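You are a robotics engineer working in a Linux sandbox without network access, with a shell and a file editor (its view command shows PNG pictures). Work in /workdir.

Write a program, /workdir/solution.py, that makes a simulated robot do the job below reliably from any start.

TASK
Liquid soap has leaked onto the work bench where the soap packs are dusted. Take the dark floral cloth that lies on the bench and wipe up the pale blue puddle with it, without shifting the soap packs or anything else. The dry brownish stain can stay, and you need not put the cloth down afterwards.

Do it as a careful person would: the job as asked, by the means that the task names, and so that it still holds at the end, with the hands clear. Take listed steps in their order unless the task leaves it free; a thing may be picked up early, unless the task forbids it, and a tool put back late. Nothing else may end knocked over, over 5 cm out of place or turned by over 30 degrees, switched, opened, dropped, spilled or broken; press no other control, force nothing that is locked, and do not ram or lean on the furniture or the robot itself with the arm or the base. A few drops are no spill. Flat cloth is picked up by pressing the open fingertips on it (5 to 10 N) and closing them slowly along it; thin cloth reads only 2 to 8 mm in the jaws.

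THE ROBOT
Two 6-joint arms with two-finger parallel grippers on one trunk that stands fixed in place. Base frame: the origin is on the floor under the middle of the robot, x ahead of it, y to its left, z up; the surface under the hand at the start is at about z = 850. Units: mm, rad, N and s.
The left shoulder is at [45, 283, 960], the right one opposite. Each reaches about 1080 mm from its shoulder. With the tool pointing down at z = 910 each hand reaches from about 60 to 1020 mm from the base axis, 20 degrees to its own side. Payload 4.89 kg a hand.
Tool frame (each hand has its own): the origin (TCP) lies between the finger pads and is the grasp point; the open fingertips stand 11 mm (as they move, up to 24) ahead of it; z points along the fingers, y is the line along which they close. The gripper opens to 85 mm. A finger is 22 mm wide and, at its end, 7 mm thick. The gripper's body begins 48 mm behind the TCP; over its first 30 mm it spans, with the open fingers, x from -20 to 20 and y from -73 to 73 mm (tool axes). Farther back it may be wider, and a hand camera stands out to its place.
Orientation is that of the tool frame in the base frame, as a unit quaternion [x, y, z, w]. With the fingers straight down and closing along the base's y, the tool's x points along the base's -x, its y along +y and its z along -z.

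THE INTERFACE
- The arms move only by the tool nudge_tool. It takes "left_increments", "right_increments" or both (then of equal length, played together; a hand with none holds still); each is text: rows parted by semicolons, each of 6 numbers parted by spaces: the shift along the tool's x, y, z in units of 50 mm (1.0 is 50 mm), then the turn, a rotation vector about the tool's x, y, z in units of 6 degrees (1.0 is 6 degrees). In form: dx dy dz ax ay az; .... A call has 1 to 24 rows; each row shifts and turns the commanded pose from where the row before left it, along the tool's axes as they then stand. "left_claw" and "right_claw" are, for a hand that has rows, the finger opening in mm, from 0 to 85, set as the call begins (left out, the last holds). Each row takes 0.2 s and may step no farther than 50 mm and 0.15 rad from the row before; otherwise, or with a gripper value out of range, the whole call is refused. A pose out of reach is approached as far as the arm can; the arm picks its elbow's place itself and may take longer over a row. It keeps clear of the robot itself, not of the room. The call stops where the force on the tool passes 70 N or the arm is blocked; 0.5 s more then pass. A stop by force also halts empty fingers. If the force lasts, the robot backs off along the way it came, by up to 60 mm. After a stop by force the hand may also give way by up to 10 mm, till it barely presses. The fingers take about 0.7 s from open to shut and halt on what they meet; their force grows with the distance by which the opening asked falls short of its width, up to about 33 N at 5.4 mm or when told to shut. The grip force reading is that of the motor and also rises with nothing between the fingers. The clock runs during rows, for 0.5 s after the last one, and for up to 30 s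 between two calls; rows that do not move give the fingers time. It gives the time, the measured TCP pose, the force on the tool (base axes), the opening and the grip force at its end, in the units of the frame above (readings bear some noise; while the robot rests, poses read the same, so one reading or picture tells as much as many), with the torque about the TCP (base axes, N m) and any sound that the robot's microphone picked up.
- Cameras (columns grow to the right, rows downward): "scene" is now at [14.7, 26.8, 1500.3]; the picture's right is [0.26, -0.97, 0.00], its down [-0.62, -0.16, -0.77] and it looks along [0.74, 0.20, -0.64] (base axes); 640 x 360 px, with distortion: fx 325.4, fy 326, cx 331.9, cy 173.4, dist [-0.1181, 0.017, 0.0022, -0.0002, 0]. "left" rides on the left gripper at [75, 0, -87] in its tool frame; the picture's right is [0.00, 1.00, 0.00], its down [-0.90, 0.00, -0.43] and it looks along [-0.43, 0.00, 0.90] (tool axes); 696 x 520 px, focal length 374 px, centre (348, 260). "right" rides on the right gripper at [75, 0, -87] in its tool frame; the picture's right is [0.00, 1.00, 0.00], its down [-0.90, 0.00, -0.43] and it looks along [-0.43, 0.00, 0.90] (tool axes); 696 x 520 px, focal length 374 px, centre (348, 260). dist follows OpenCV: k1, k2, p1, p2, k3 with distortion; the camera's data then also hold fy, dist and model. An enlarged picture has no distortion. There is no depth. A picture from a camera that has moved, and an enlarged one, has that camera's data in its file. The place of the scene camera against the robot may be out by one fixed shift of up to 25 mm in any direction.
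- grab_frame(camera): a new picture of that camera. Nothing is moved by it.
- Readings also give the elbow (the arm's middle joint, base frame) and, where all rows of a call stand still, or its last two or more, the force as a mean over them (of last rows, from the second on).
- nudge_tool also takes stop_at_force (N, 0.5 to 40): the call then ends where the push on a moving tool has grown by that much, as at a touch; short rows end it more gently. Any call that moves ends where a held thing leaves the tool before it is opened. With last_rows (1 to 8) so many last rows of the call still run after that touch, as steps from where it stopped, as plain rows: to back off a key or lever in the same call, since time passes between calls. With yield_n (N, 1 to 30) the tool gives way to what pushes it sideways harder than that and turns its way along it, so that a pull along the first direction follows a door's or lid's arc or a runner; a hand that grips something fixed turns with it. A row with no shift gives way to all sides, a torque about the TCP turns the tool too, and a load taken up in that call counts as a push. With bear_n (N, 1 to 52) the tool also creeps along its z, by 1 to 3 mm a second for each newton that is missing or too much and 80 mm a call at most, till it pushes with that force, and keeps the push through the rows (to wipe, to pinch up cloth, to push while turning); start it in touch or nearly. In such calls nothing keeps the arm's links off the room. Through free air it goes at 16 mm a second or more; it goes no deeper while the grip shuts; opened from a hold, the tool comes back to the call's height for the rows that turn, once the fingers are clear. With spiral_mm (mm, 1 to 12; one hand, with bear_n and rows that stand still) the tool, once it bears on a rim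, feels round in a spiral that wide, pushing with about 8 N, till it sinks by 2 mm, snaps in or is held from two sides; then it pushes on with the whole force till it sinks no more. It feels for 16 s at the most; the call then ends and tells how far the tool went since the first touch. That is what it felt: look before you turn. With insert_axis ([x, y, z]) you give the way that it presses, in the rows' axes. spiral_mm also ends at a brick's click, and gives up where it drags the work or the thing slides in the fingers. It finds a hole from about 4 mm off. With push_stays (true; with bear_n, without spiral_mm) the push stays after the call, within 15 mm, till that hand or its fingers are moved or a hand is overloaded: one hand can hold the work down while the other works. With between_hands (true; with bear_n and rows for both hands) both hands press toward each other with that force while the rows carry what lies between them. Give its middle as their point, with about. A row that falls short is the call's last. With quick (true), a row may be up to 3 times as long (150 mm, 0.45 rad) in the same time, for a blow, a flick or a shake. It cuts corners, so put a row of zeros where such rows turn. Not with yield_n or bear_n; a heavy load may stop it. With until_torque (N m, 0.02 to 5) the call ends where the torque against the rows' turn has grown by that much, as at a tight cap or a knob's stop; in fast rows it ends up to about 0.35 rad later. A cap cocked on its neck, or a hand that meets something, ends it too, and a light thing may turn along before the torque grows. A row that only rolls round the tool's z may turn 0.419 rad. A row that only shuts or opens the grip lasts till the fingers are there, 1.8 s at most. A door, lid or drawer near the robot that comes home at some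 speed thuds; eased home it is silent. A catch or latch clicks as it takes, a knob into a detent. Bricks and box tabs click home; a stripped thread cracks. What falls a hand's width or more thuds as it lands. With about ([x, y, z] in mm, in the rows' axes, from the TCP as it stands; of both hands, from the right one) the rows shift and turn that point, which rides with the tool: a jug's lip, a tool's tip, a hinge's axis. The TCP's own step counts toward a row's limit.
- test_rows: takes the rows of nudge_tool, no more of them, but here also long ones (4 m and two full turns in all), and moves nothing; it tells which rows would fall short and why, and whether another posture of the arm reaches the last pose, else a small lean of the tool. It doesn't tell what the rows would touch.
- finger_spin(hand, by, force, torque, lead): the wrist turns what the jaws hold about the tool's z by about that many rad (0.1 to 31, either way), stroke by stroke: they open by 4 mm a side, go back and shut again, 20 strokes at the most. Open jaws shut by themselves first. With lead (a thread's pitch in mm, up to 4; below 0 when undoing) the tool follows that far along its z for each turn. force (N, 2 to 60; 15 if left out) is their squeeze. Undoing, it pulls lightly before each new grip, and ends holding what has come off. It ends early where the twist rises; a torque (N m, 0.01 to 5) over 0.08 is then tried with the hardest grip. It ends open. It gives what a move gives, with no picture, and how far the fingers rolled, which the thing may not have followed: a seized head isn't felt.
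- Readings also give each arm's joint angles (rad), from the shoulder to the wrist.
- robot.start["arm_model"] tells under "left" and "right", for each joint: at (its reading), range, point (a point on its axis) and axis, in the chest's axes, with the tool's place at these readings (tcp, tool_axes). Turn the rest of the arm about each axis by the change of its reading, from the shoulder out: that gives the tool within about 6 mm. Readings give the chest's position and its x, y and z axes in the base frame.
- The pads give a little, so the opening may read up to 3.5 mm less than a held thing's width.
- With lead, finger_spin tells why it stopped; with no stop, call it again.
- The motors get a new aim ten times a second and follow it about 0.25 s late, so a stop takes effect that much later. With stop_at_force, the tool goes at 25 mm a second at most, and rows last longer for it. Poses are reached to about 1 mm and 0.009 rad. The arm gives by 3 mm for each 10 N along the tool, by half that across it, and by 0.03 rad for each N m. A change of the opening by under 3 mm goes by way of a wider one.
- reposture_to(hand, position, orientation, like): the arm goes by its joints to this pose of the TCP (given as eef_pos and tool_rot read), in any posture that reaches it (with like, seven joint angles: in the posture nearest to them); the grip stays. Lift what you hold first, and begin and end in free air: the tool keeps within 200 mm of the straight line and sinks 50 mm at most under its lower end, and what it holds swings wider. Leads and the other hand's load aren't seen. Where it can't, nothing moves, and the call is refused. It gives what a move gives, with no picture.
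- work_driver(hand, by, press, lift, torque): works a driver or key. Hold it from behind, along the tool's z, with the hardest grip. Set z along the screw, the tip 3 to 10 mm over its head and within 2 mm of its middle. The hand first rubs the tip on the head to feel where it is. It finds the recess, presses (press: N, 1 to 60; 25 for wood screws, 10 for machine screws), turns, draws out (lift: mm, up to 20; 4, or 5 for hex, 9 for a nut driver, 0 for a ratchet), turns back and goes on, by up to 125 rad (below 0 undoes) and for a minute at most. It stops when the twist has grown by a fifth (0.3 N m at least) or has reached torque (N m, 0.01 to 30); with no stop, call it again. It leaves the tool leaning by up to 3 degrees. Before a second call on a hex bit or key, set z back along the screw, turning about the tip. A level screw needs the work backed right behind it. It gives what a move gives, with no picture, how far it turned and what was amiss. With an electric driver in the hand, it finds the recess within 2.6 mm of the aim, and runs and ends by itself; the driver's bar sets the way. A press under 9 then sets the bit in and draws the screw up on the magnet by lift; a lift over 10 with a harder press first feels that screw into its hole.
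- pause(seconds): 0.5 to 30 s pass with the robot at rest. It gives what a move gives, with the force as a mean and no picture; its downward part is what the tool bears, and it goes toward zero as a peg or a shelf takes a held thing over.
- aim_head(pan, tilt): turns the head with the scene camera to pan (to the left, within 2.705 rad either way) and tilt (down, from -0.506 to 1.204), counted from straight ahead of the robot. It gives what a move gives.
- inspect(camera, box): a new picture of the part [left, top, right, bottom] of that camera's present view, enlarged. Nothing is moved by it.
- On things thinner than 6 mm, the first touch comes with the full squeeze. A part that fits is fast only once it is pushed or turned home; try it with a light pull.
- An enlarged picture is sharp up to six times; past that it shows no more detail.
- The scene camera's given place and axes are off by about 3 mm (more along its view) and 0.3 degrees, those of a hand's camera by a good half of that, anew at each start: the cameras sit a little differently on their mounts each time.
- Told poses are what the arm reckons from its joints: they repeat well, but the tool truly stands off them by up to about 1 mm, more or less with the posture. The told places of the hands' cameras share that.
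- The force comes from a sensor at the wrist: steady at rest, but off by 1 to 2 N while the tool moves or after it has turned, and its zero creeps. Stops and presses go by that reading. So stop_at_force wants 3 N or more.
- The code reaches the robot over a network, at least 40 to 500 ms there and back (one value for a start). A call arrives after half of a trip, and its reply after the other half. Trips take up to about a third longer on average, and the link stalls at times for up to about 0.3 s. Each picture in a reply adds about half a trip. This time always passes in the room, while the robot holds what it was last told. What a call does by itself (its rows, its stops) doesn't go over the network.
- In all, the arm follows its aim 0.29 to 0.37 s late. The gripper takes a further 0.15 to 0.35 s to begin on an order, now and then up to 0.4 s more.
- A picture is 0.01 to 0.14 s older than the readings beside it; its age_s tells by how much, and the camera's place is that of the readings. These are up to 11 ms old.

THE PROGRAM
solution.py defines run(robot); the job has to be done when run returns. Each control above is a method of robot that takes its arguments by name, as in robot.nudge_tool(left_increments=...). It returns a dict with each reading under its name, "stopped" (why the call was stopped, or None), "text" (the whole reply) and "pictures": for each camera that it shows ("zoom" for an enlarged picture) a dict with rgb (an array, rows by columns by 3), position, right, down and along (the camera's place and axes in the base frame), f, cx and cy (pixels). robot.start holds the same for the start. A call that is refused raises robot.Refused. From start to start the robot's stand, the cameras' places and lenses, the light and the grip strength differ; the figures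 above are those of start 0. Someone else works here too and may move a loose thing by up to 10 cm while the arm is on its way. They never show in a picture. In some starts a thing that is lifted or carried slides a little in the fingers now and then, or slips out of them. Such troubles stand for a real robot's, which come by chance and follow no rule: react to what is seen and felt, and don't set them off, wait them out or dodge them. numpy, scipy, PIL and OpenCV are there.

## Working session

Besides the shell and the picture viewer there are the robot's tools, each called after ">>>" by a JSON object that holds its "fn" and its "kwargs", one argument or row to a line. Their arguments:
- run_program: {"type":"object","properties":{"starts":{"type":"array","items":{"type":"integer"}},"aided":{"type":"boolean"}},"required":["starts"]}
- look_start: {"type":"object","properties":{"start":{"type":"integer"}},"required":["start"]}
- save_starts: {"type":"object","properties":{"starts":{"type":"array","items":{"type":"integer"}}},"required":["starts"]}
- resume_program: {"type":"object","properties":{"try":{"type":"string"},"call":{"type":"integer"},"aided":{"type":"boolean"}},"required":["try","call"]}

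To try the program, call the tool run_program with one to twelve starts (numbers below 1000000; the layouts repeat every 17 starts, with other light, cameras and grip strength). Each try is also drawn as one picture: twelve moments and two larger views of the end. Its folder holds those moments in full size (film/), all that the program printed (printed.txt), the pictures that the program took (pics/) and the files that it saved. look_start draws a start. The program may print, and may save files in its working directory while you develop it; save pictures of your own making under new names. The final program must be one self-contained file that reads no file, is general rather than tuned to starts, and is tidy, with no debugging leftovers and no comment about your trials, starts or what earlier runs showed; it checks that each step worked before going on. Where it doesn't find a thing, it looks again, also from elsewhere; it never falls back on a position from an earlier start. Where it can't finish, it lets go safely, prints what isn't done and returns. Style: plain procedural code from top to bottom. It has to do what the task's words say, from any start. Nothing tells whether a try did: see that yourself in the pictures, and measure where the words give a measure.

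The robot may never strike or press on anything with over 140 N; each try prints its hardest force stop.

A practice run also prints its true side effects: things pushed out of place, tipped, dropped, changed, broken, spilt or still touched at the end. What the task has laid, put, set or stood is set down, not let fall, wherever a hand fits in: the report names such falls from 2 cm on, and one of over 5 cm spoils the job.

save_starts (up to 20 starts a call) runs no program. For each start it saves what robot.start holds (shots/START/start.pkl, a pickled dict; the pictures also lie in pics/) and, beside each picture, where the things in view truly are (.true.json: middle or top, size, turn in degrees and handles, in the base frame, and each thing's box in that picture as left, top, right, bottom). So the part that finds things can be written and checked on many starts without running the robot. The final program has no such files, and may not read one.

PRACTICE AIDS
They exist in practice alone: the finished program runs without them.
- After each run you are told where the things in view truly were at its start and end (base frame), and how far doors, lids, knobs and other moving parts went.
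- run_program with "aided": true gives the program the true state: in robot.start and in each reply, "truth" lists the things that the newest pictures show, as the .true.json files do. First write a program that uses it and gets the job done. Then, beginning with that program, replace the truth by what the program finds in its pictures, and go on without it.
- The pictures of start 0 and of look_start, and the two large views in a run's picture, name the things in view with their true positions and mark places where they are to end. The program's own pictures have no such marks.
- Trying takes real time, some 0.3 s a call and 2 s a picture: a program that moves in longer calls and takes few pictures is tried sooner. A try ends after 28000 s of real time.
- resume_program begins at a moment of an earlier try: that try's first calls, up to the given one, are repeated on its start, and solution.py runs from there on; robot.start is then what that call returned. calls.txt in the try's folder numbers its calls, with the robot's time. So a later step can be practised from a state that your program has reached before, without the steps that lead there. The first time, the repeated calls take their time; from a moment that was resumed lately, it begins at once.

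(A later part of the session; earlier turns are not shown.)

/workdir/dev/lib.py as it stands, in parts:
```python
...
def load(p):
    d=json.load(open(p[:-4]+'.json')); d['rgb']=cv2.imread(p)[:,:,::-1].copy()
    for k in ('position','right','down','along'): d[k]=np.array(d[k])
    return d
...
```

View /workdir/dev/t.png

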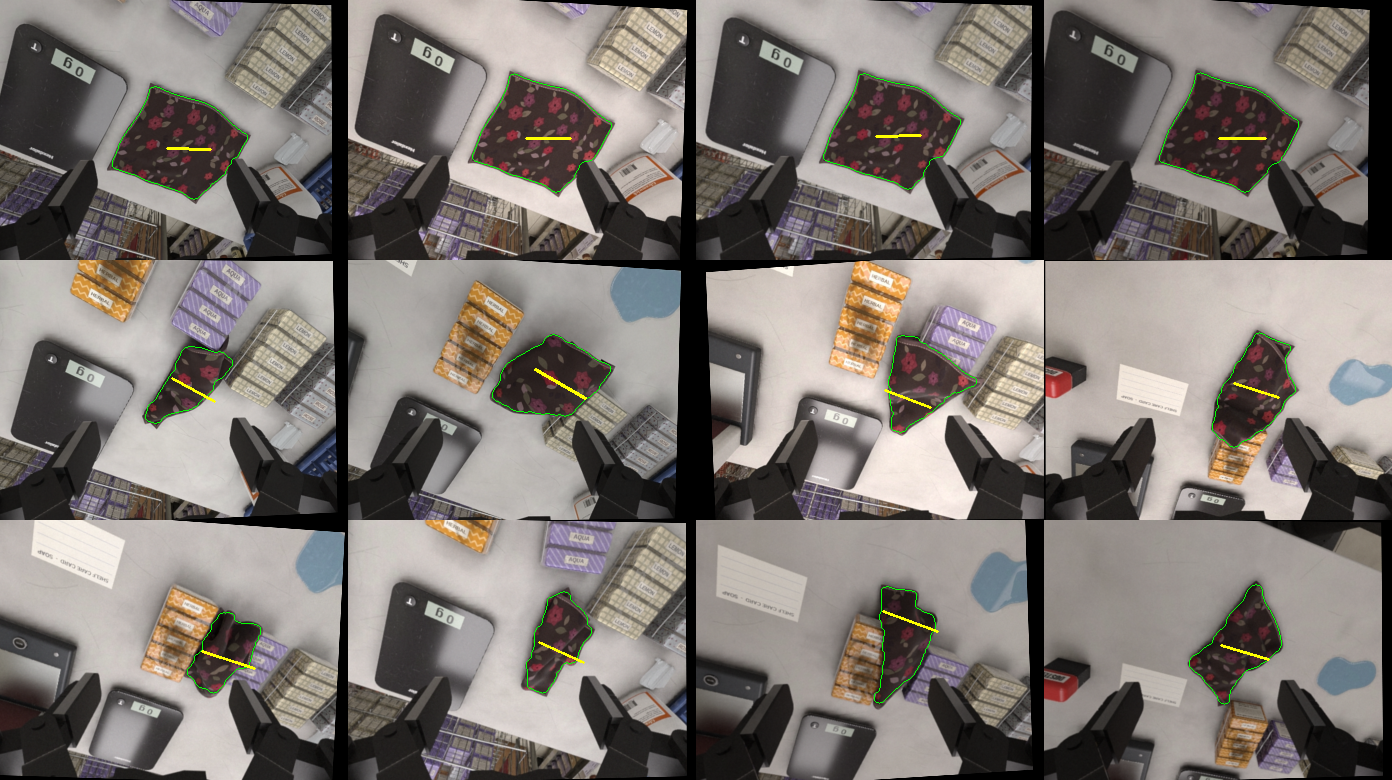

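```bash
cd /workdir && cat dev/main.py
```

```text
"""Take the dark floral cloth and wipe up the pale blue puddle with it (mm, rad, N)."""
import cv2
import numpy as np
from scipy import ndimage
from scipy.spatial.transform import Rotation

BENCH_Z = 850.0
CARRY_Z = BENCH_Z + 235
BENCH_AREA = (250, 1120, -650, 500)  # x from, x to, y from, y to
HEAD_AIM = (0.0, 0.8)                # pan, tilt
THICKEST_WAD = 32                    # jaws that stay wider than this hold no mere cloth
STILL = np.zeros(6)                  # a row that does not move


# ---------------------------------------------------------------- seeing

def project(pic, points):
    """Columns and rows at which base-frame points show in a picture (-1: not in view)."""
    rays = points - np.asarray(pic["position"])
    depth = rays @ np.asarray(pic["along"])
    x = rays @ np.asarray(pic["right"]) / np.maximum(depth, 1)
    y = rays @ np.asarray(pic["down"]) / np.maximum(depth, 1)
    r2 = x * x + y * y
    if pic.get("dist") is not None:
        k1, k2, p1, p2, k3 = pic["dist"]
        k = 1 + k1 * r2 + k2 * r2 ** 2 + k3 * r2 ** 3
        x, y = (x * k + 2 * p1 * x * y + p2 * (r2 + 2 * x * x),
                y * k + 2 * p2 * x * y + p1 * (r2 + 2 * y * y))
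    hidden = (depth < 1) | (r2 > 2.2)
    cols = np.where(hidden, -1, pic["f"] * x + pic["cx"])
    rows = np.where(hidden, -1, pic.get("fy", pic["f"]) * y + pic["cy"])
    return cols.astype(np.float32), rows.astype(np.float32)


def in_view(pic, cols, rows):
    height, width = np.shape(pic["rgb"])[:2]
    return (cols >= 0) & (rows >= 0) & (cols <= width - 1) & (rows <= height - 1)


def make_grid(area, cell):
    """The (x, y) of each cell of a map over area = (x from, x to, y from, y to)."""
    xs, ys = np.arange(area[1], area[0], -cell), np.arange(area[3], area[2], -cell)
    return np.dstack(np.meshgrid(xs, ys, indexing="ij")).astype(float)


def top_view(pic, grid, z):
    """The picture laid onto the map at height z, and which cells it covers."""
    cols, rows = project(pic, np.dstack([grid, np.full(grid.shape[:2], z)]))
    rgb = cv2.remap(np.asarray(pic["rgb"], np.float32), cols, rows, cv2.INTER_LINEAR,
                    borderMode=cv2.BORDER_REPLICATE)
    return rgb, in_view(pic, cols, rows)


def tints(rgb, seen, blur):
    """Lightness, log red/green and log blue/green, each against the grey of the bench."""
    rgb = cv2.GaussianBlur(rgb, (0, 0), blur) + 2
    light = rgb.mean(2)
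    grey = seen & (np.ptp(rgb, axis=2) < 0.22 * light) & (rgb.max(2) < 252)
    if grey.any():
        grey &= light > 0.75 * np.percentile(light[grey], 90)
        rgb = rgb / np.median(rgb[grey], axis=0)
    return rgb.mean(2), np.log(rgb[..., 0] / rgb[..., 1]), np.log(rgb[..., 2] / rgb[..., 1])


def morph(mask, operation, size):
    disc = cv2.getStructuringElement(cv2.MORPH_ELLIPSE, (size, size))
    return cv2.morphologyEx(mask.astype(np.uint8), operation, disc) > 0


def patches(mask, least):
    """The connected patches of at least so many cells, largest first."""
    labels, _ = ndimage.label(mask)
    sizes = np.bincount(labels.ravel())
    return [labels == i for i in np.argsort(-sizes) if i > 0 and sizes[i] >= least]


def cloth_coloured(light, red, blue):
    return (light < 0.62) & (red > 0.095) & (blue > -0.14) & (blue < 0.75 * red)


def cloth_patch(rgb, seen):
    """The cloth on a map of 2 mm cells: a dark brown patch with red flowers, or None."""
    light, red, blue = tints(rgb, seen, 1.5)
    mask = morph(seen & cloth_coloured(light, red, blue), cv2.MORPH_OPEN, 3)
    mask = morph(morph(mask, cv2.MORPH_CLOSE, 7), cv2.MORPH_OPEN, 11)
    for patch in patches(mask, 700):
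        if 0.02 < np.mean(red[patch] > 0.3) < 0.5 and np.median(light[patch]) < 0.47:
            return ndimage.binary_fill_holes(patch)
    return None


def see_cloth(pic):
    """Bench points (x, y) on which the cloth shows, or None."""
    grid = make_grid(BENCH_AREA, 2)
    patch = cloth_patch(*top_view(pic, grid, BENCH_Z + 4))
    return None if patch is None else grid[patch]


def liquid_coloured(light, red, blue, least):
    return (light > 0.55) & (blue - red > least) & (red < -0.3 * (blue - red)) & (blue > 0)


def see_puddle(pic):
    """Bench points (x, y) of the puddle: a pale blue patch with bare bench round it, or None."""
    grid = make_grid(BENCH_AREA, 2)
    rgb, seen = top_view(pic, grid, BENCH_Z)
    light, red, blue = tints(rgb, seen, 1.0)
    bare = seen & (light > 0.6) & (np.hypot(red, blue) < 0.08)
    mask = morph(seen & liquid_coloured(light, red, blue, 0.13), cv2.MORPH_CLOSE, 5)
    for patch in patches(morph(mask, cv2.MORPH_OPEN, 3), 400):
        patch = ndimage.binary_fill_holes(patch)
        rim = morph(patch, cv2.MORPH_DILATE, 15) & ~morph(patch, cv2.MORPH_DILATE, 5)
        if bare[rim].mean() > 0.75 and np.median((blue - red)[patch]) > 0.17:
            return grid[patch]
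    return None


def survey(pic, grid, least):
    """On a map of 1 mm cells: wet patches of `least` mm2 or more, and the room to the next thing."""
    rgb, seen = top_view(pic, grid, BENCH_Z)
    light, red, blue = tints(rgb, seen, 1.2)
    bluish = ndimage.binary_fill_holes(seen & liquid_coloured(light, red, blue, 0.07))
    marked = (light < 0.55) | (np.hypot(*np.gradient(light)) > 0.03) | (np.hypot(red, blue) > 0.12)
    marked &= seen & ~morph(morph(bluish, cv2.MORPH_OPEN, 3), cv2.MORPH_DILATE, 11)
    things, wet = np.zeros_like(seen), np.zeros_like(seen)
    for patch in patches(morph(morph(marked, cv2.MORPH_CLOSE, 15), cv2.MORPH_OPEN, 3), 400):
        things |= ndimage.binary_fill_holes(patch)
    room = cv2.distanceTransform((~things).astype(np.uint8), cv2.DIST_L2, 5)
    for patch in patches(bluish & (room > 6), least):
        wet |= patch
    return wet, room


def stereo(first, second):
    """From two pictures, the second taken farther right: a picture, its 3D points, which count."""
    base = np.asarray(second["position"]) - np.asarray(first["position"])
    right = base / np.linalg.norm(base)
    down = np.cross(first["along"], right)
    down /= np.linalg.norm(down)
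    focal = first["f"] / 2
    height, width = np.array(np.shape(first["rgb"])[:2]) // 2
    cols, rows = np.meshgrid(np.arange(width) - width / 2, np.arange(height) - height / 2)
    rays = np.cross(right, down) + (cols[..., None] * right + rows[..., None] * down) / focal
    views = [cv2.remap(cv2.GaussianBlur(np.asarray(pic["rgb"], np.uint8), (0, 0), 0.8),
                       *project(pic, pic["position"] + 100 * rays), cv2.INTER_LINEAR)
             for pic in (first, second)]
    matcher = cv2.StereoSGBM_create(0, 48, 5, P1=400, P2=2400, disp12MaxDiff=1, uniquenessRatio=10,
                                    speckleWindowSize=60, speckleRange=1, mode=cv2.STEREO_SGBM_MODE_HH)
    disparity = matcher.compute(*views) / 16
    depth = focal * np.linalg.norm(base) / np.maximum(disparity, 1)
    points = first["position"] + rays * depth[..., None]
    on_bench = (points[..., 2] > BENCH_Z - 35) & (points[..., 2] < BENCH_Z + 120)
    return views[0].astype(np.float32), points, on_bench


def cloth_has_moved(pic, cloth):
    """Whether bright bench now shows at many of the cloth's 3D points."""
    rgb = np.asarray(pic["rgb"], np.float32)
    light = cv2.GaussianBlur(rgb.mean(2), (0, 0), 6)
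    cols, rows = project(pic, cloth)
    seen = in_view(pic, cols, rows)
    bright = light[rows[seen].astype(int), cols[seen].astype(int)] > 0.7 * np.percentile(light, 95)
    return not seen.any() or bright.mean() > 0.15


# ---------------------------------------------------------------- moving

def pointing_down(yaw=0.0, lean=0.0):
    """Tool orientation: fingers down, turned by yaw, their tips swung outward by lean."""
    return Rotation.from_euler("ZY", [yaw, np.pi - lean])


def play(robot, rows, hand="right", claw=None, **options):
    """Play rows in as few calls as can be; a call that is stopped is the last."""
    if claw is not None:
        options[hand + "_claw"] = claw
    for part in np.array_split(np.array(rows), (len(rows) + 23) // 24):
        options[hand + "_increments"] = "; ".join(" ".join(f"{v:.5f}" for v in row) for row in part)
        now = robot.nudge_tool(**options)
        if now["stopped"]:
            break
    return now


def tcp(now, hand="right"):
    return np.array(now[hand + "_eef_pos"], float)


def move(robot, now, points, turn_to=None, step=35.0, hand="right", **options):
    """Go through the points in straight lines, step mm a row, turning on the last stretch."""
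    at, facing = tcp(now, hand), Rotation.from_quat(now[hand + "_tool_rot"])
    rows = []
    for number, point in enumerate(np.array(points, float), 1):
        turn = np.zeros(3)
        if turn_to is not None and number == len(points):
            turn = (facing.inv() * turn_to).as_rotvec()
        count = int(np.ceil(max(1, np.linalg.norm(point - at) / step, np.linalg.norm(turn) / 0.12)))
        for _ in range(count):
            rows.append(np.r_[facing.inv().apply(point - at) / 50, np.degrees(turn) / 6] / count)
            facing = facing * Rotation.from_rotvec(turn / count)
        at = point
    return play(robot, rows, hand, **options)


def travel(robot, now, place, yaw=0.0, hand="right", **options):
    """Rise to the carrying height, then go over a place (x, y), fingers down."""
    at = tcp(now, hand)
    points = [(at[0], at[1], max(at[2], CARRY_Z)), (place[0], place[1], CARRY_Z)]
    return move(robot, now, points, pointing_down(yaw), hand=hand, **options)


def arrived(now, place):
    """Whether the right hand got to a place (x, y) or point (x, y, z) without a stop."""
    return not now["stopped"] and np.linalg.norm(tcp(now)[:len(place)] - place) < 15


def bearing(robot, place):
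    """Distance, heading and level unit vector from the right arm's base to a place."""
    way = np.asarray(place[:2]) - np.asarray(robot.start["arm_model"]["right"]["point"][0][:2])
    distance = np.linalg.norm(way)
    return distance, np.arctan2(way[1], way[0]), np.r_[way / distance, 0]


# ---------------------------------------------------------------- looking about

def picture(robot, camera):
    return robot.grab_frame(camera=camera)["pictures"][camera]


def search(robot, now, see):
    """Look for a thing with the head, at several aims, then with the right hand's camera."""
    found = see(picture(robot, "scene"))
    if found is not None:
        return now, found
    for pan, tilt in ((0.25, 0.65), (-0.3, 0.95), HEAD_AIM):
        now = robot.aim_head(pan=pan, tilt=tilt)
        if found is None:
            found = see(picture(robot, "scene"))
    for place in ((400, -300), (400, 0), (700, -30), (700, -230)):
        if found is None:
            now = travel(robot, now, place)
            found = see(picture(robot, "right"))
    return now, found


def find_puddle(robot, now):
    """The puddle's points (or None), and the shift that corrects what the scene camera sees."""
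    now, rough = search(robot, now, see_puddle)
    if rough is None:
        return now, None, None
    for aside in ((-30, 0), (-70, -90), (0, 90)):
        now = travel(robot, now, rough.mean(0) + aside)
        close = see_puddle(picture(robot, "right"))
        if close is not None and 0.75 < len(close) / len(rough) < 1.33:
            offset = close.mean(0) - rough.mean(0)
            if np.linalg.norm(offset) < 70:
                return now, close, offset
    return now, rough, np.zeros(2)


def enlarged(robot, grid):
    """An enlarged scene picture of the part of the bench that a map covers."""
    whole = picture(robot, "scene")
    cols, rows = project(whole, np.dstack([grid, np.full(grid.shape[:2], BENCH_Z)]))
    height, width = np.shape(whole["rgb"])[:2]
    box = np.clip([cols.min() - 2, rows.min() - 2, cols.max() + 3, rows.max() + 3], 0, [width, height] * 2)
    return robot.inspect(camera="scene", box=[int(v) for v in box])["pictures"]["zoom"]


def signs_of_cloth(robot, now):
    """How many of two signs of a held cloth there are: jaws kept apart, cloth seen at their tips."""
    if now["right_grip_width"] > THICKEST_WAD:
        return 0
    rgb = np.asarray(picture(robot, "right")["rgb"], np.float32)
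    mask = cloth_coloured(*tints(rgb, np.ones(rgb.shape[:2], bool), 3.0))
    return int(now["right_grip_width"] > 0.8) + int(mask[220:330, 300:396].mean() > 0.15)


# ---------------------------------------------------------------- taking the cloth

def closing_yaw(robot, place):
    """Jaws square to the bench; far out, square to the arm, so that the tool can lean outward."""
    distance, heading, _ = bearing(robot, place)
    return heading if distance > 840 else 0.0


def measure_cloth(robot, now, place):
    """Look at a place from two sides. Gives the 3D points of the cloth (or None) and of the rest."""
    distance, _, out = bearing(robot, place)
    yaw = closing_yaw(robot, place)
    view = place - out[:2] * max(100, distance - 815)
    pair = []
    for side in (-30, 0):
        stand = view + side * np.array([-np.sin(yaw), np.cos(yaw)])
        now = travel(robot, now, stand, yaw)
        if not arrived(now, stand):
            return now, None, None
        pair.append(picture(robot, "right"))
    rgb, points, on_bench = stereo(*pair)
    patch = cloth_patch(rgb, morph(on_bench, cv2.MORPH_CLOSE, 15))
    if patch is None:
        return now, None, None
    inside = morph(patch, cv2.MORPH_ERODE, 5) & on_bench
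    return now, points[inside] if inside.sum() > 200 else None, points[on_bench & ~patch]


def choose_spot(cloth, others, yaw, missed):
    """A spot near the cloth's middle, with cloth between the jaws and no tall thing under them."""
    middle = (np.percentile(cloth, 5, axis=0) + np.percentile(cloth, 95, axis=0)) / 2
    axes = Rotation.from_euler("z", yaw).as_matrix()[:, :2]
    tall = others[others[:, 2] > BENCH_Z + 35]
    cloth_at, tall_at = cloth @ axes, tall @ axes
    best, best_score = middle, -np.inf
    for spot in [middle, *cloth[::len(cloth) // 150]]:
        between = cloth[(np.abs(cloth_at - spot @ axes) < (12, 22)).all(1), 2]
        if len(between) < 40:
            continue
        under = tall[(np.abs(tall_at - spot @ axes) < (18, 60)).all(1), 2]
        top = np.percentile(between, 75)
        score = min(len(between), 200) / 10 - 0.25 * np.linalg.norm((spot - middle)[:2])
        if len(under) > 25:
            score += min(top - np.percentile(under, 75), 25) - 30
        score -= 10 * sum(np.linalg.norm((spot - miss)[:2]) < 20 for miss in missed)
        if score > best_score:
            best, best_score = np.r_[spot[:2], top], score
    return best


def pinch(robot, now, press):
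    """Shut the open fingers from a touch: pressing on the cloth, or just clear of what is under it."""
    if press:
        now = play(robot, [STILL] * 2, bear_n=press)
        return play(robot, [STILL] * 3, claw=0, bear_n=press)
    touch = tcp(now)
    for rise, opening in ((6, 70), (10, 50), (14, 0)):  # the tips advance as the jaws shut
        now = move(robot, now, [touch + (0, 0, rise)])
        now = play(robot, [STILL] * 3, claw=opening)
    return now


def take_cloth(robot, now, missed):
    """One try at finding, pinching and lifting the cloth. Spots that give no hold go into missed."""
    now, rough = search(robot, now, see_cloth)
    if rough is None:
        return now
    now, cloth, others = measure_cloth(robot, now, rough.mean(0))
    if cloth is None:
        return now
    yaw = closing_yaw(robot, cloth.mean(0))
    spot = choose_spot(cloth, others, yaw, missed)
    distance, _, out = bearing(robot, spot)
    facing = pointing_down(yaw, np.interp(distance, [800, 985], [0, 0.4]))
    along = facing.apply([0, 0, 1])
    aim = np.r_[spot[:2], max(spot[2], BENCH_Z) + 12] - out * max(0, distance - 985)

    over = aim - 130 * along
    now = move(robot, now, [over], facing)
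    if not arrived(now, over) or cloth_has_moved(picture(robot, "right"), cloth):
        return now
    now = move(robot, now, [aim - 35 * along], facing)
    if now["stopped"]:
        return now
    now = move(robot, now, [aim + (aim[2] - BENCH_Z + 15) * along], step=5, stop_at_force=4)

    # Fingertips pressed on a loose thing would drag it along as they shut.
    on_a_thing = tcp(now)[2] > BENCH_Z + 40
    now = pinch(robot, now, press=7 if not on_a_thing else 5 if len(missed) > 1 else 0)
    if not 0.8 < now["right_grip_width"] < THICKEST_WAD:
        missed.append(spot)
        now = move(robot, now, [tcp(now) - 3 * along])
        now = play(robot, [STILL] * 3, claw=min(85, now["right_grip_width"] + 25))
    top = np.r_[tcp(now)[:2], CARRY_Z] - out * np.clip(distance - 860, 0, 100)
    return move(robot, now, [tcp(now) - 40 * along, top], step=20)


# ---------------------------------------------------------------- wiping

def clear_place(x, y, grid, room, margin):
    """The place drawn back toward the robot till it is margin mm from any thing, or None."""
    column = np.argmin(np.abs(grid[0, :, 1] - y))
    xs = grid[:, 0, 0]
    free = xs[(room[:, column] >= margin) & (xs <= max(x, xs.min()))]
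    return (free.max(), y) if len(free) else None


def plan_strokes(wet_points, way, grid, room):
    """Strokes to and fro over the wet points, the first along way * y: middle, far and near edge."""
    low, high = wet_points.min(0), wet_points.max(0)
    lanes = [(low[0] + high[0]) / 2]
    if high[0] - low[0] > 40:
        lanes += [high[0] - 10, low[0] + 10]
    strokes = []
    for number, x in enumerate(lanes):
        # The first stroke is slow, so that the cloth soaks the liquid up rather than shoves it.
        ys = np.arange(low[1] - 60, high[1] + 65, 8 if number else 5)[::way * (-1) ** number]
        places = [clear_place(x, y, grid, room, 50) for y in ys]
        strokes.append([place for place in places if place is not None])
    return [stroke for stroke in strokes if stroke]


def touch_down(robot, now, place, way):
    """Lower the cloth along way * y, so that it folds under the fingertips. Tells if they touch."""
    x, y = place
    now = travel(robot, now, (x, y - 50 * way))
    if not arrived(now, (x, y - 50 * way)):
        return now, False
    now = move(robot, now, [(x, y - 50 * way, BENCH_Z + 145), (x, y, BENCH_Z + 65)], step=15)
    if not arrived(now, place):
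        return now, False
    now = move(robot, now, [(x, y, BENCH_Z)], step=4, stop_at_force=4)
    return now, bool(now["stopped"])


def wipe(robot, now, strokes, way):
    """Press the cloth along the strokes, resting at each end. Tells if all of them were made."""
    now, touching = touch_down(robot, now, strokes[0][0], way)
    for stroke in strokes:
        if not touching or now["right_grip_width"] < 0.8:
            return now, False
        points = [(x, y, tcp(now)[2]) for x, y in stroke + stroke[-1:] * 4]
        now = move(robot, now, points, step=9, bear_n=6)
        touching = arrived(now, stroke[-1])
    return now, touching


def lay_down(robot, now, place):
    """Lay what the hand holds on the bench and draw the open hand up; it opens only in touch."""
    now, touching = touch_down(robot, now, place, 1)
    if touching:
        now = move(robot, now, [tcp(now) + (0, 0, 4)])
        now = play(robot, [STILL] * 3, claw=70)
        now = move(robot, now, [tcp(now) + (0, 0, 70)], step=10)
    return travel(robot, now, place)


# ---------------------------------------------------------------- the job

def run(robot):
    # Clear the head's view of the bench, and the right arm's way.
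    now = robot.aim_head(pan=HEAD_AIM[0], tilt=HEAD_AIM[1])
    now = travel(robot, now, (420, 430), hand="left")
    now = travel(robot, now, (430, -350))

    now, puddle, offset = find_puddle(robot, now)
    if puddle is None:
        print("Not done: no pale blue puddle was found, so nothing was wiped.")
        return
    low, middle, high = puddle.min(0), puddle.mean(0), puddle.max(0)
    grid = make_grid((low[0] - 80, high[0] + 120, low[1] - 160, high[1] + 210), 1)
    rest = (middle[0] - 10, low[1] - 220)
    aside = (middle[0] - 10, low[1] - 130)

    unwiped, missed = puddle, []
    for _ in range(16):
        # Have the cloth in the hand. In doubt, open the jaws only down on the bench.
        now = travel(robot, now, rest)
        signs = signs_of_cloth(robot, now)
        if signs == 1:
            now = lay_down(robot, now, aside)
            continue
        if signs == 0:
            now = take_cloth(robot, play(robot, [STILL], claw=85), missed)
            continue
        missed = []

        # Wipe what is still wet, from the outside toward the puddle's middle.
        wet, room = survey(enlarged(robot, grid - offset), grid - offset, 10)
        aside = clear_place(*aside, grid, room, 90) or aside
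        wet_points = np.vstack([unwiped, grid[wet]])
        if len(wet_points):
            way = -1 if wet_points[:, 1].min() > middle[1] else 1
            strokes = plan_strokes(wet_points, way, grid, room)
            if not strokes:
                break
            now, finished = wipe(robot, now, strokes, way)
            if finished:
                unwiped = np.empty((0, 2))
            continue

        # The head sees no more liquid: lay the cloth aside and check from close by.
        now = lay_down(robot, now, aside)
        if now["right_grip_width"] < THICKEST_WAD:
            continue
        now = travel(robot, now, middle + (-40, 25))
        unwiped = grid[survey(picture(robot, "right"), grid, 60)[0]]
        if not len(unwiped):
            print("Done: the puddle is wiped up.")
            return

    if now["right_grip_width"] < THICKEST_WAD:
        now = lay_down(robot, now, aside)
    travel(robot, now, rest)
    print("Not done: the puddle was not wiped over." if unwiped is puddle
          else "Not done: the bench was wiped, but was not seen to be free of soap.")
```

```bash
cd /workdir && cat dev/wrap.py; echo ------; cat dev/lib.py; echo ------; cat dev/e4.py; echo -----; cat dev/mont.py; ls runs shots dev; tail -60 runs/008_start12/solution.py
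```

```text
_run = run
def run(robot):
    log = open('log.txt', 'w')
    class P:
        def __getattr__(s, n):
            a = getattr(robot, n)
            if n in ('start', 'Refused'): return a
            def f(**k):
                if 'HOOK' in globals(): 
                    r = HOOK(robot, n, k, log)
                else: r = a(**k)
                h = 'left' if 'left_increments' in k else 'right'
                o = {x: (v.count(';') + 1 if 'incr' in x else v) for x, v in k.items()}
                if h + '_eef_pos' in r:
                    extra = [l[:110] for l in r['text'].split('\n') if not l.startswith(('left_', 'right_', 'chest', 'head', 'time', 'right joints', 'left joints'))]
                    print(r['time_s'], h[0], *[f'{x.split("_")[-1][:4]}={v}' for x, v in o.items()], r[h + '_eef_pos'], 'F', r[h + '_contact_force'], 'w', r[h + '_grip_width'], r[h + '_grip_force'], *extra, file=log, flush=True)
                else: print('  ', n, *o.values(), file=log, flush=True)
                return r
            return f
    _run(P())
------
import pickle,cv2,json,numpy as np
def project(pic,P):
    d=P-np.asarray(pic['position'])
    z=d@np.asarray(pic['along']); zz=np.maximum(z,1)
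    x=d@np.asarray(pic['right'])/zz; y=d@np.asarray(pic['down'])/zz
    r2=x*x+y*y
    if pic.get('dist') is not None:
        k1,k2,p1,p2,k3=pic['dist']
        k=1+k1*r2+k2*r2**2+k3*r2**3
        x,y=x*k+2*p1*x*y+p2*(r2+2*x*x),y*k+p1*(r2+2*y*y)+2*p2*x*y
    u=pic['f']*x+pic['cx']; v=pic.get('fy',pic['f'])*y+pic['cy']
    bad=(z<1)|(r2>2.2)
    return np.where(bad,-1,u),np.where(bad,-1,v)
def top(pic,x0=250,x1=1150,y0=-500,y1=500,z=850,s=1.):
    X,Y=np.meshgrid(np.arange(x1,x0,-s),np.arange(y1,y0,-s),indexing='ij')
    u,v=project(pic,np.dstack([X,Y,X*0+z]))
    return cv2.remap(pic['rgb'],u.astype('f4'),v.astype('f4'),cv2.INTER_LINEAR),X,Y
def load(p):
    d=json.load(open(p[:-4]+'.json')); d['rgb']=cv2.imread(p)[:,:,::-1].copy()
    for k in ('position','right','down','along'): d[k]=np.array(d[k])
    return d
def start(s): return pickle.load(open(f'/workdir/shots/{s}/start.pkl','rb'))
def grid(ims,n):
    ims=list(ims)
    while len(ims)%n: ims.append(ims[0]*0)
    return np.vstack([np.hstack(ims[i:i+n]) for i in range(0,len(ims),n)])
def save(p,im): cv2.imwrite(p,np.ascontiguousarray(im[:,:,::-1]))
------
from lib import *
import main as M, time, glob
pairs=[(12,7,10,12),(13,7,10,12),(14,7,10,12),(15,7,10,12),(12,28,31,33),(12,49,51,54),(13,28,31,33),(13,48,50,53),(14,28,30,33),(14,49,52,54),(15,28,30,33),(15,47,49,52)]
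ims=[]
for s,a,b,c in pairs:
    A,B,C=[load(f'../runs/008_start{s}/pics/{i:03d}_right.png') for i in (a,b,c)]
    t=time.time()
    rgb,points,ob=M.stereo(A,B); patch=M.cloth_patch(rgb,M.morph(ob,cv2.MORPH_CLOSE,15))
    ins=M.morph(patch,cv2.MORPH_ERODE,5)&ob; cl=points[ins]; ot=points[ob&~patch]
    yaw=0.48 if a==7 else 0
    sp=M.choose_spot(cl,ot,yaw,[])
    print(s,a,len(cl),sp.round(),round(time.time()-t,2),'moved',[int(M.cloth_has_moved(C,cl+d)) for d in ([0,0,0],[20,0,0],[-20,0,0],[0,20,0],[40,0,0],[-40,0,0],[0,40,0],[0,-40,0],[-90,0,0],[90,0,0],[0,-90,0])])
    im=rgb.astype('u1').copy()
    cv2.drawContours(im,cv2.findContours(patch.astype('u1'),0,1)[0],-1,(0,255,0),1)
    d=np.array([-np.sin(yaw),np.cos(yaw),0])*42
    u,v=M.project(A,np.array([sp-d,sp+d])); cv2.line(im,(int(u[0]/2),int(v[0]/2)),(int(u[1]/2),int(v[1]/2)),(255,255,0),2)
    ims.append(im)
save('t.png',grid(ims,4))
# false positives of the cloth finder with the cloth painted out
n=0
for s in range(37):
    p=start(s)['pictures']['scene']; p['rgb']=p['rgb'].copy()
    l,t,r,b=[t for t in json.load(open(f'../shots/{s}/pics/000_scene.true.json'))['things'] if 'cloth' in t['name']][0]['box']
    p['rgb'][max(t-12,0):b+12,l-12:r+12]=170
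    c=M.see_cloth(p)
    if c is not None: print('FP cloth',s,c.mean(0),len(c))
    q=M.see_puddle(p); u,v=M.project(p,np.c_[q,np.full(len(q),850)]); p['rgb'][int(v.min())-3:int(v.max())+4,int(u.min())-3:int(u.max())+4]=p['rgb'][int(v.max())+8,int(u.min())]
    q=M.see_puddle(p)
    if q is not None: print('FP puddle',s,q.mean(0),len(q))
-----
import sys,cv2,numpy as np
from lib import grid
n=int(sys.argv[1]); W=1500//n; H=int(W*0.62)
ims=[]
for f in sys.argv[2:]:
    im=cv2.imread(f); s=min(W/im.shape[1],H/im.shape[0]); im=cv2.resize(im,None,fx=s,fy=s,interpolation=cv2.INTER_AREA)
    o=np.zeros((H,W,3),'u1'); o[:im.shape[0],:im.shape[1]]=im[:H,:W]
    p=f.split('/'); cv2.putText(o,(p[-3] if len(p)>2 else '')+' '+p[-1],(5,15),0,.5,(0,255,255),1); ims.append(o)
cv2.imwrite('/workdir/dev/t.png',grid(ims,n))
dev:
base.py
e1.py
e2.py
e3.py
e4.py
lib.py
m0.png
m1.png
m2.png
main.py
main_v1.py
mont.py
t.png
wrap.py

runs:
002_start0
003_start0
004_start0
006_start1
006_start2
006_start3
006_start4
006_start5
006_start6
007_start10
007_start11
007_start6
007_start7
007_start8
007_start9
008_start12
008_start13
008_start14
008_start15

shots:
0
1
10
11
12
13
14
15
16
17
18
19
2
20
21
22
23
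24
25
26
27
28
29
3
30
31
32
33
34
35
36
4
5
6
7
8
9
    return now, True


def wipe(robot, now, path):
    now, down = touch_down(robot, now, path[0])
    if not down:
        return now, False
    for number, (x, y) in enumerate(path[1:]):
        now = move(robot, now, [(x, y, now["right_eef_pos"][2])], step=5.5 if number == 0 else 8, bear_n=6)
        if now["stopped"]:
            return now, False
    return now, True



DROP=[]
def HOOK(robot,n,k,log):
    a=getattr(robot,n)
    last=globals().get('LAST')
    if n=='nudge_tool' and DROP and last and 1<last['right_grip_width']<30 and last['right_eef_pos'][2]>1050 and 'right_claw' not in k:
        now=travel(robot,last,DROP.pop(0))
        play(robot,[STILL]*2,claw=25); r=play(robot,[STILL]*2,claw=0); r['stopped']='dropped'
    else: r=a(**k)
    if 'right_eef_pos' in r: globals()['LAST']=r
    if n=='grab_frame': print([(t['centre'],t['top_z']) for t in r['truth'] if 'cloth' in t['name']],file=log,end='')
    return r
def run(robot):
    c=np.array([t for t in robot.start['truth'] if 'lemon' in t['name']][0]['centre'][:2])-[690,-20]
    case={661:0}.get(0,int(round(robot.start['left_eef_pos'][0]*10)))
    plans={5077:[(780,-110),(680,-160)],5791:[(740,-150),(600,-260)],5838:[(690,-200),(850,-70)],5248:[(650,-235),(500,-340)]}
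    DROP.extend(np.array(p)+c for p in plans[case])
    now = robot.aim_head(pan=0.0, tilt=0.8)
    now = travel(robot, now, (420, 430), hand="left")
    for i in range(5):
        more=len(DROP)
        now=pick_cloth(robot,now,np.array((477,-385))+c)
        if not more and holds_cloth(robot,now): break
    print('picks',i+1,len(DROP),holds_cloth(robot,now))


_run = run
def run(robot):
    log = open('log.txt', 'w')
    class P:
        def __getattr__(s, n):
            a = getattr(robot, n)
            if n in ('start', 'Refused'): return a
            def f(**k):
                if 'HOOK' in globals(): 
                    r = HOOK(robot, n, k, log)
                else: r = a(**k)
                h = 'left' if 'left_increments' in k else 'right'
                o = {x: (v.count(';') + 1 if 'incr' in x else v) for x, v in k.items()}
                if h + '_eef_pos' in r:
                    extra = [l[:110] for l in r['text'].split('\n') if not l.startswith(('left_', 'right_', 'chest', 'head', 'time', 'right joints', 'left joints'))]
                    print(r['time_s'], h[0], *[f'{x.split("_")[-1][:4]}={v}' for x, v in o.items()], r[h + '_eef_pos'], 'F', r[h + '_contact_force'], 'w', r[h + '_grip_width'], r[h + '_grip_force'], *extra, file=log, flush=True)
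                else: print('  ', n, *o.values(), file=log, flush=True)
                return r
            return f
    _run(P())
```

```bash
cd /workdir && cp dev/main_v1.py solution.py && cat shots/6/pics/000_scene.true.json | python3 -c "
import json,sys
for t in json.load(sys.stdin)['things']: print(t)"; ls runs/007_start6/pics | grep png; python3 dev/mont.py 2 shots/6/pics/000_scene.png shots/31/pics/000_scene.png runs/008_start12/pics/012_right.png runs/008_start12/pics/010_right.png
```

```text
{'name': 'spare floral cloth', 'centre': [915.0, -46.0, 854.0], 'corners': [[817.0, 54.0, 853.0], [829.0, -159.0, 853.0], [1028.0, -151.0, 855.0], [1017.0, 61.0, 856.0]], 'top_z': 857.0, 'own_corners': [[1028.0, -151.0, 855.0], [1017.0, 61.0, 856.0], [817.0, 54.0, 853.0], [829.0, -159.0, 853.0]], 'lies_open': 1.0, 'box': [413, 31, 493, 85]}
{'name': 'dusty rose soap pack', 'centre': [680.0, 95.0, 879.0], 'size': [72.0, 132.0, 59.0], 'yaw': 90.0, 'tilt': 0, 'foot_top_z': [850.0, 909.0], 'box': [370, 63, 412, 119]}
{'name': 'dusty lemon soap pack', 'centre': [690.0, -20.0, 878.0], 'size': [81.0, 138.0, 56.0], 'yaw': 90.0, 'tilt': 0, 'foot_top_z': [850.0, 906.0], 'box': [414, 70, 460, 128]}
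{'name': 'sticky herbal soap pack', 'centre': [680.0, -280.0, 878.0], 'size': [76.0, 145.0, 56.0], 'yaw': 90.0, 'tilt': 0, 'foot_top_z': [850.0, 906.0], 'box': [523, 96, 567, 158]}
{'name': 'wad of shrink film', 'centre': [800.0, 153.0, 855.0], 'corners': [[774.0, 178.0, 854.0], [770.0, 125.0, 854.0], [832.0, 132.0, 855.0], [818.0, 184.0, 858.0]], 'top_z': 863.0, 'own_corners': [[783.0, 142.0, 850.0], [818.0, 184.0, 858.0], [827.0, 162.0, 859.0], [775.0, 122.0, 852.0]], 'lies_open': 0.24, 'box': [368, 58, 389, 74]}
{'name': 'dusty aqua soap pack', 'centre': [670.0, -150.0, 878.0], 'size': [81.0, 102.0, 56.0], 'yaw': 90.0, 'tilt': 0, 'foot_top_z': [850.0, 906.0], 'box': [468, 91, 512, 141]}
{'name': 'spray bottle', 'centre': [890.0, 150.0, 985.0], 'size': [111.0, 58.0, 270.0], 'yaw': 160.0, 'tilt': 0, 'foot_top_z': [850.0, 1120.0], 'box': [371, -35, 408, 59]}
{'name': 'spray bottle trigger', 'centre': [924.0, 138.0, 1075.0], 'handles': [[931.0, 135.0, 1070.0]], 'moves': 'turns', 'axis': [0.34, 0.94, 0.0], 'pivot': [920.0, 139.0, 1098.0], 'now': -0.0, 'shut_open': [0.0, 20.0], 'box': [400, -35, 407, -20]}
{'name': 'shelf care card', 'centre': [620.0, -470.0, 850.0], 'size': [127.0, 76.0, 0.0], 'yaw': -90.0, 'tilt': 0, 'foot_top_z': [850.0, 850.0], 'box': [590, 153, 646, 191]}
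{'name': 'kitchen scale tare button', 'centre': [864.0, -325.0, 869.0], 'handles': [[864.0, -325.0, 871.0]], 'moves': 'slides', 'axis': [0.0, 0.0, -1.0], 'now': -0.0, 'shut_open': [0.0, 2.0], 'box': [551, 83, 557, 88]}
{'name': 'plastic crate', 'centre': [860.0, 380.0, 935.0], 'size': [400.0, 300.0, 170.0], 'yaw': -180.0, 'tilt': 0, 'foot_top_z': [850.0, 1020.0], 'handles': [[1055.0, 380.0, 1005.0], [665.0, 380.0, 1005.0]], 'box': [221, -35, 370, 91]}
{'name': 'herbal soap pack', 'centre': [850.0, 380.0, 890.0], 'size': [76.0, 145.0, 56.0], 'yaw': -180.0, 'tilt': 0, 'foot_top_z': [862.0, 918.0], 'box': [280, 14, 335, 45]}
{'name': 'scan key', 'centre': [800.0, -520.0, 879.0], 'handles': [[800.0, -520.0, 880.0]], 'moves': 'slides', 'axis': [0.0, 0.0, -1.0], 'now': -0.0, 'shut_open': [0.0, 2.0], 'box': [625, 113, 635, 120]}
{'name': 'self-inking stamp', 'centre': [620.0, -620.0, 894.0], 'size': [64.0, 36.0, 64.0], 'yaw': -90.0, 'tilt': 0, 'foot_top_z': [862.0, 926.0]}
{'name': "stamp's sprung foot", 'centre': [620.0, -620.0, 869.0], 'moves': 'slides', 'axis': [0.0, 0.0, 1.0], 'now': -0.0, 'shut_open': [0.0, 12.0], 'box': [664, 170, 677, 192]}
{'name': 'kitchen scale', 'centre': [950.0, -270.0, 859.0], 'size': [170.0, 220.0, 18.0], 'yaw': -90.0, 'tilt': 0, 'foot_top_z': [850.0, 868.0], 'box': [501, 38, 564, 95]}
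000_left.png
000_right.png
000_scene.png
005_scene.png
007_right.png
010_scene.png
012_right.png
015_right.png
025_right.png
026_scene.png
027_zoom.png
046_right.png
047_scene.png
048_zoom.png
058_right.png
059_scene.png
060_zoom.png
070_scene.png
071_zoom.png
072_right.png
```

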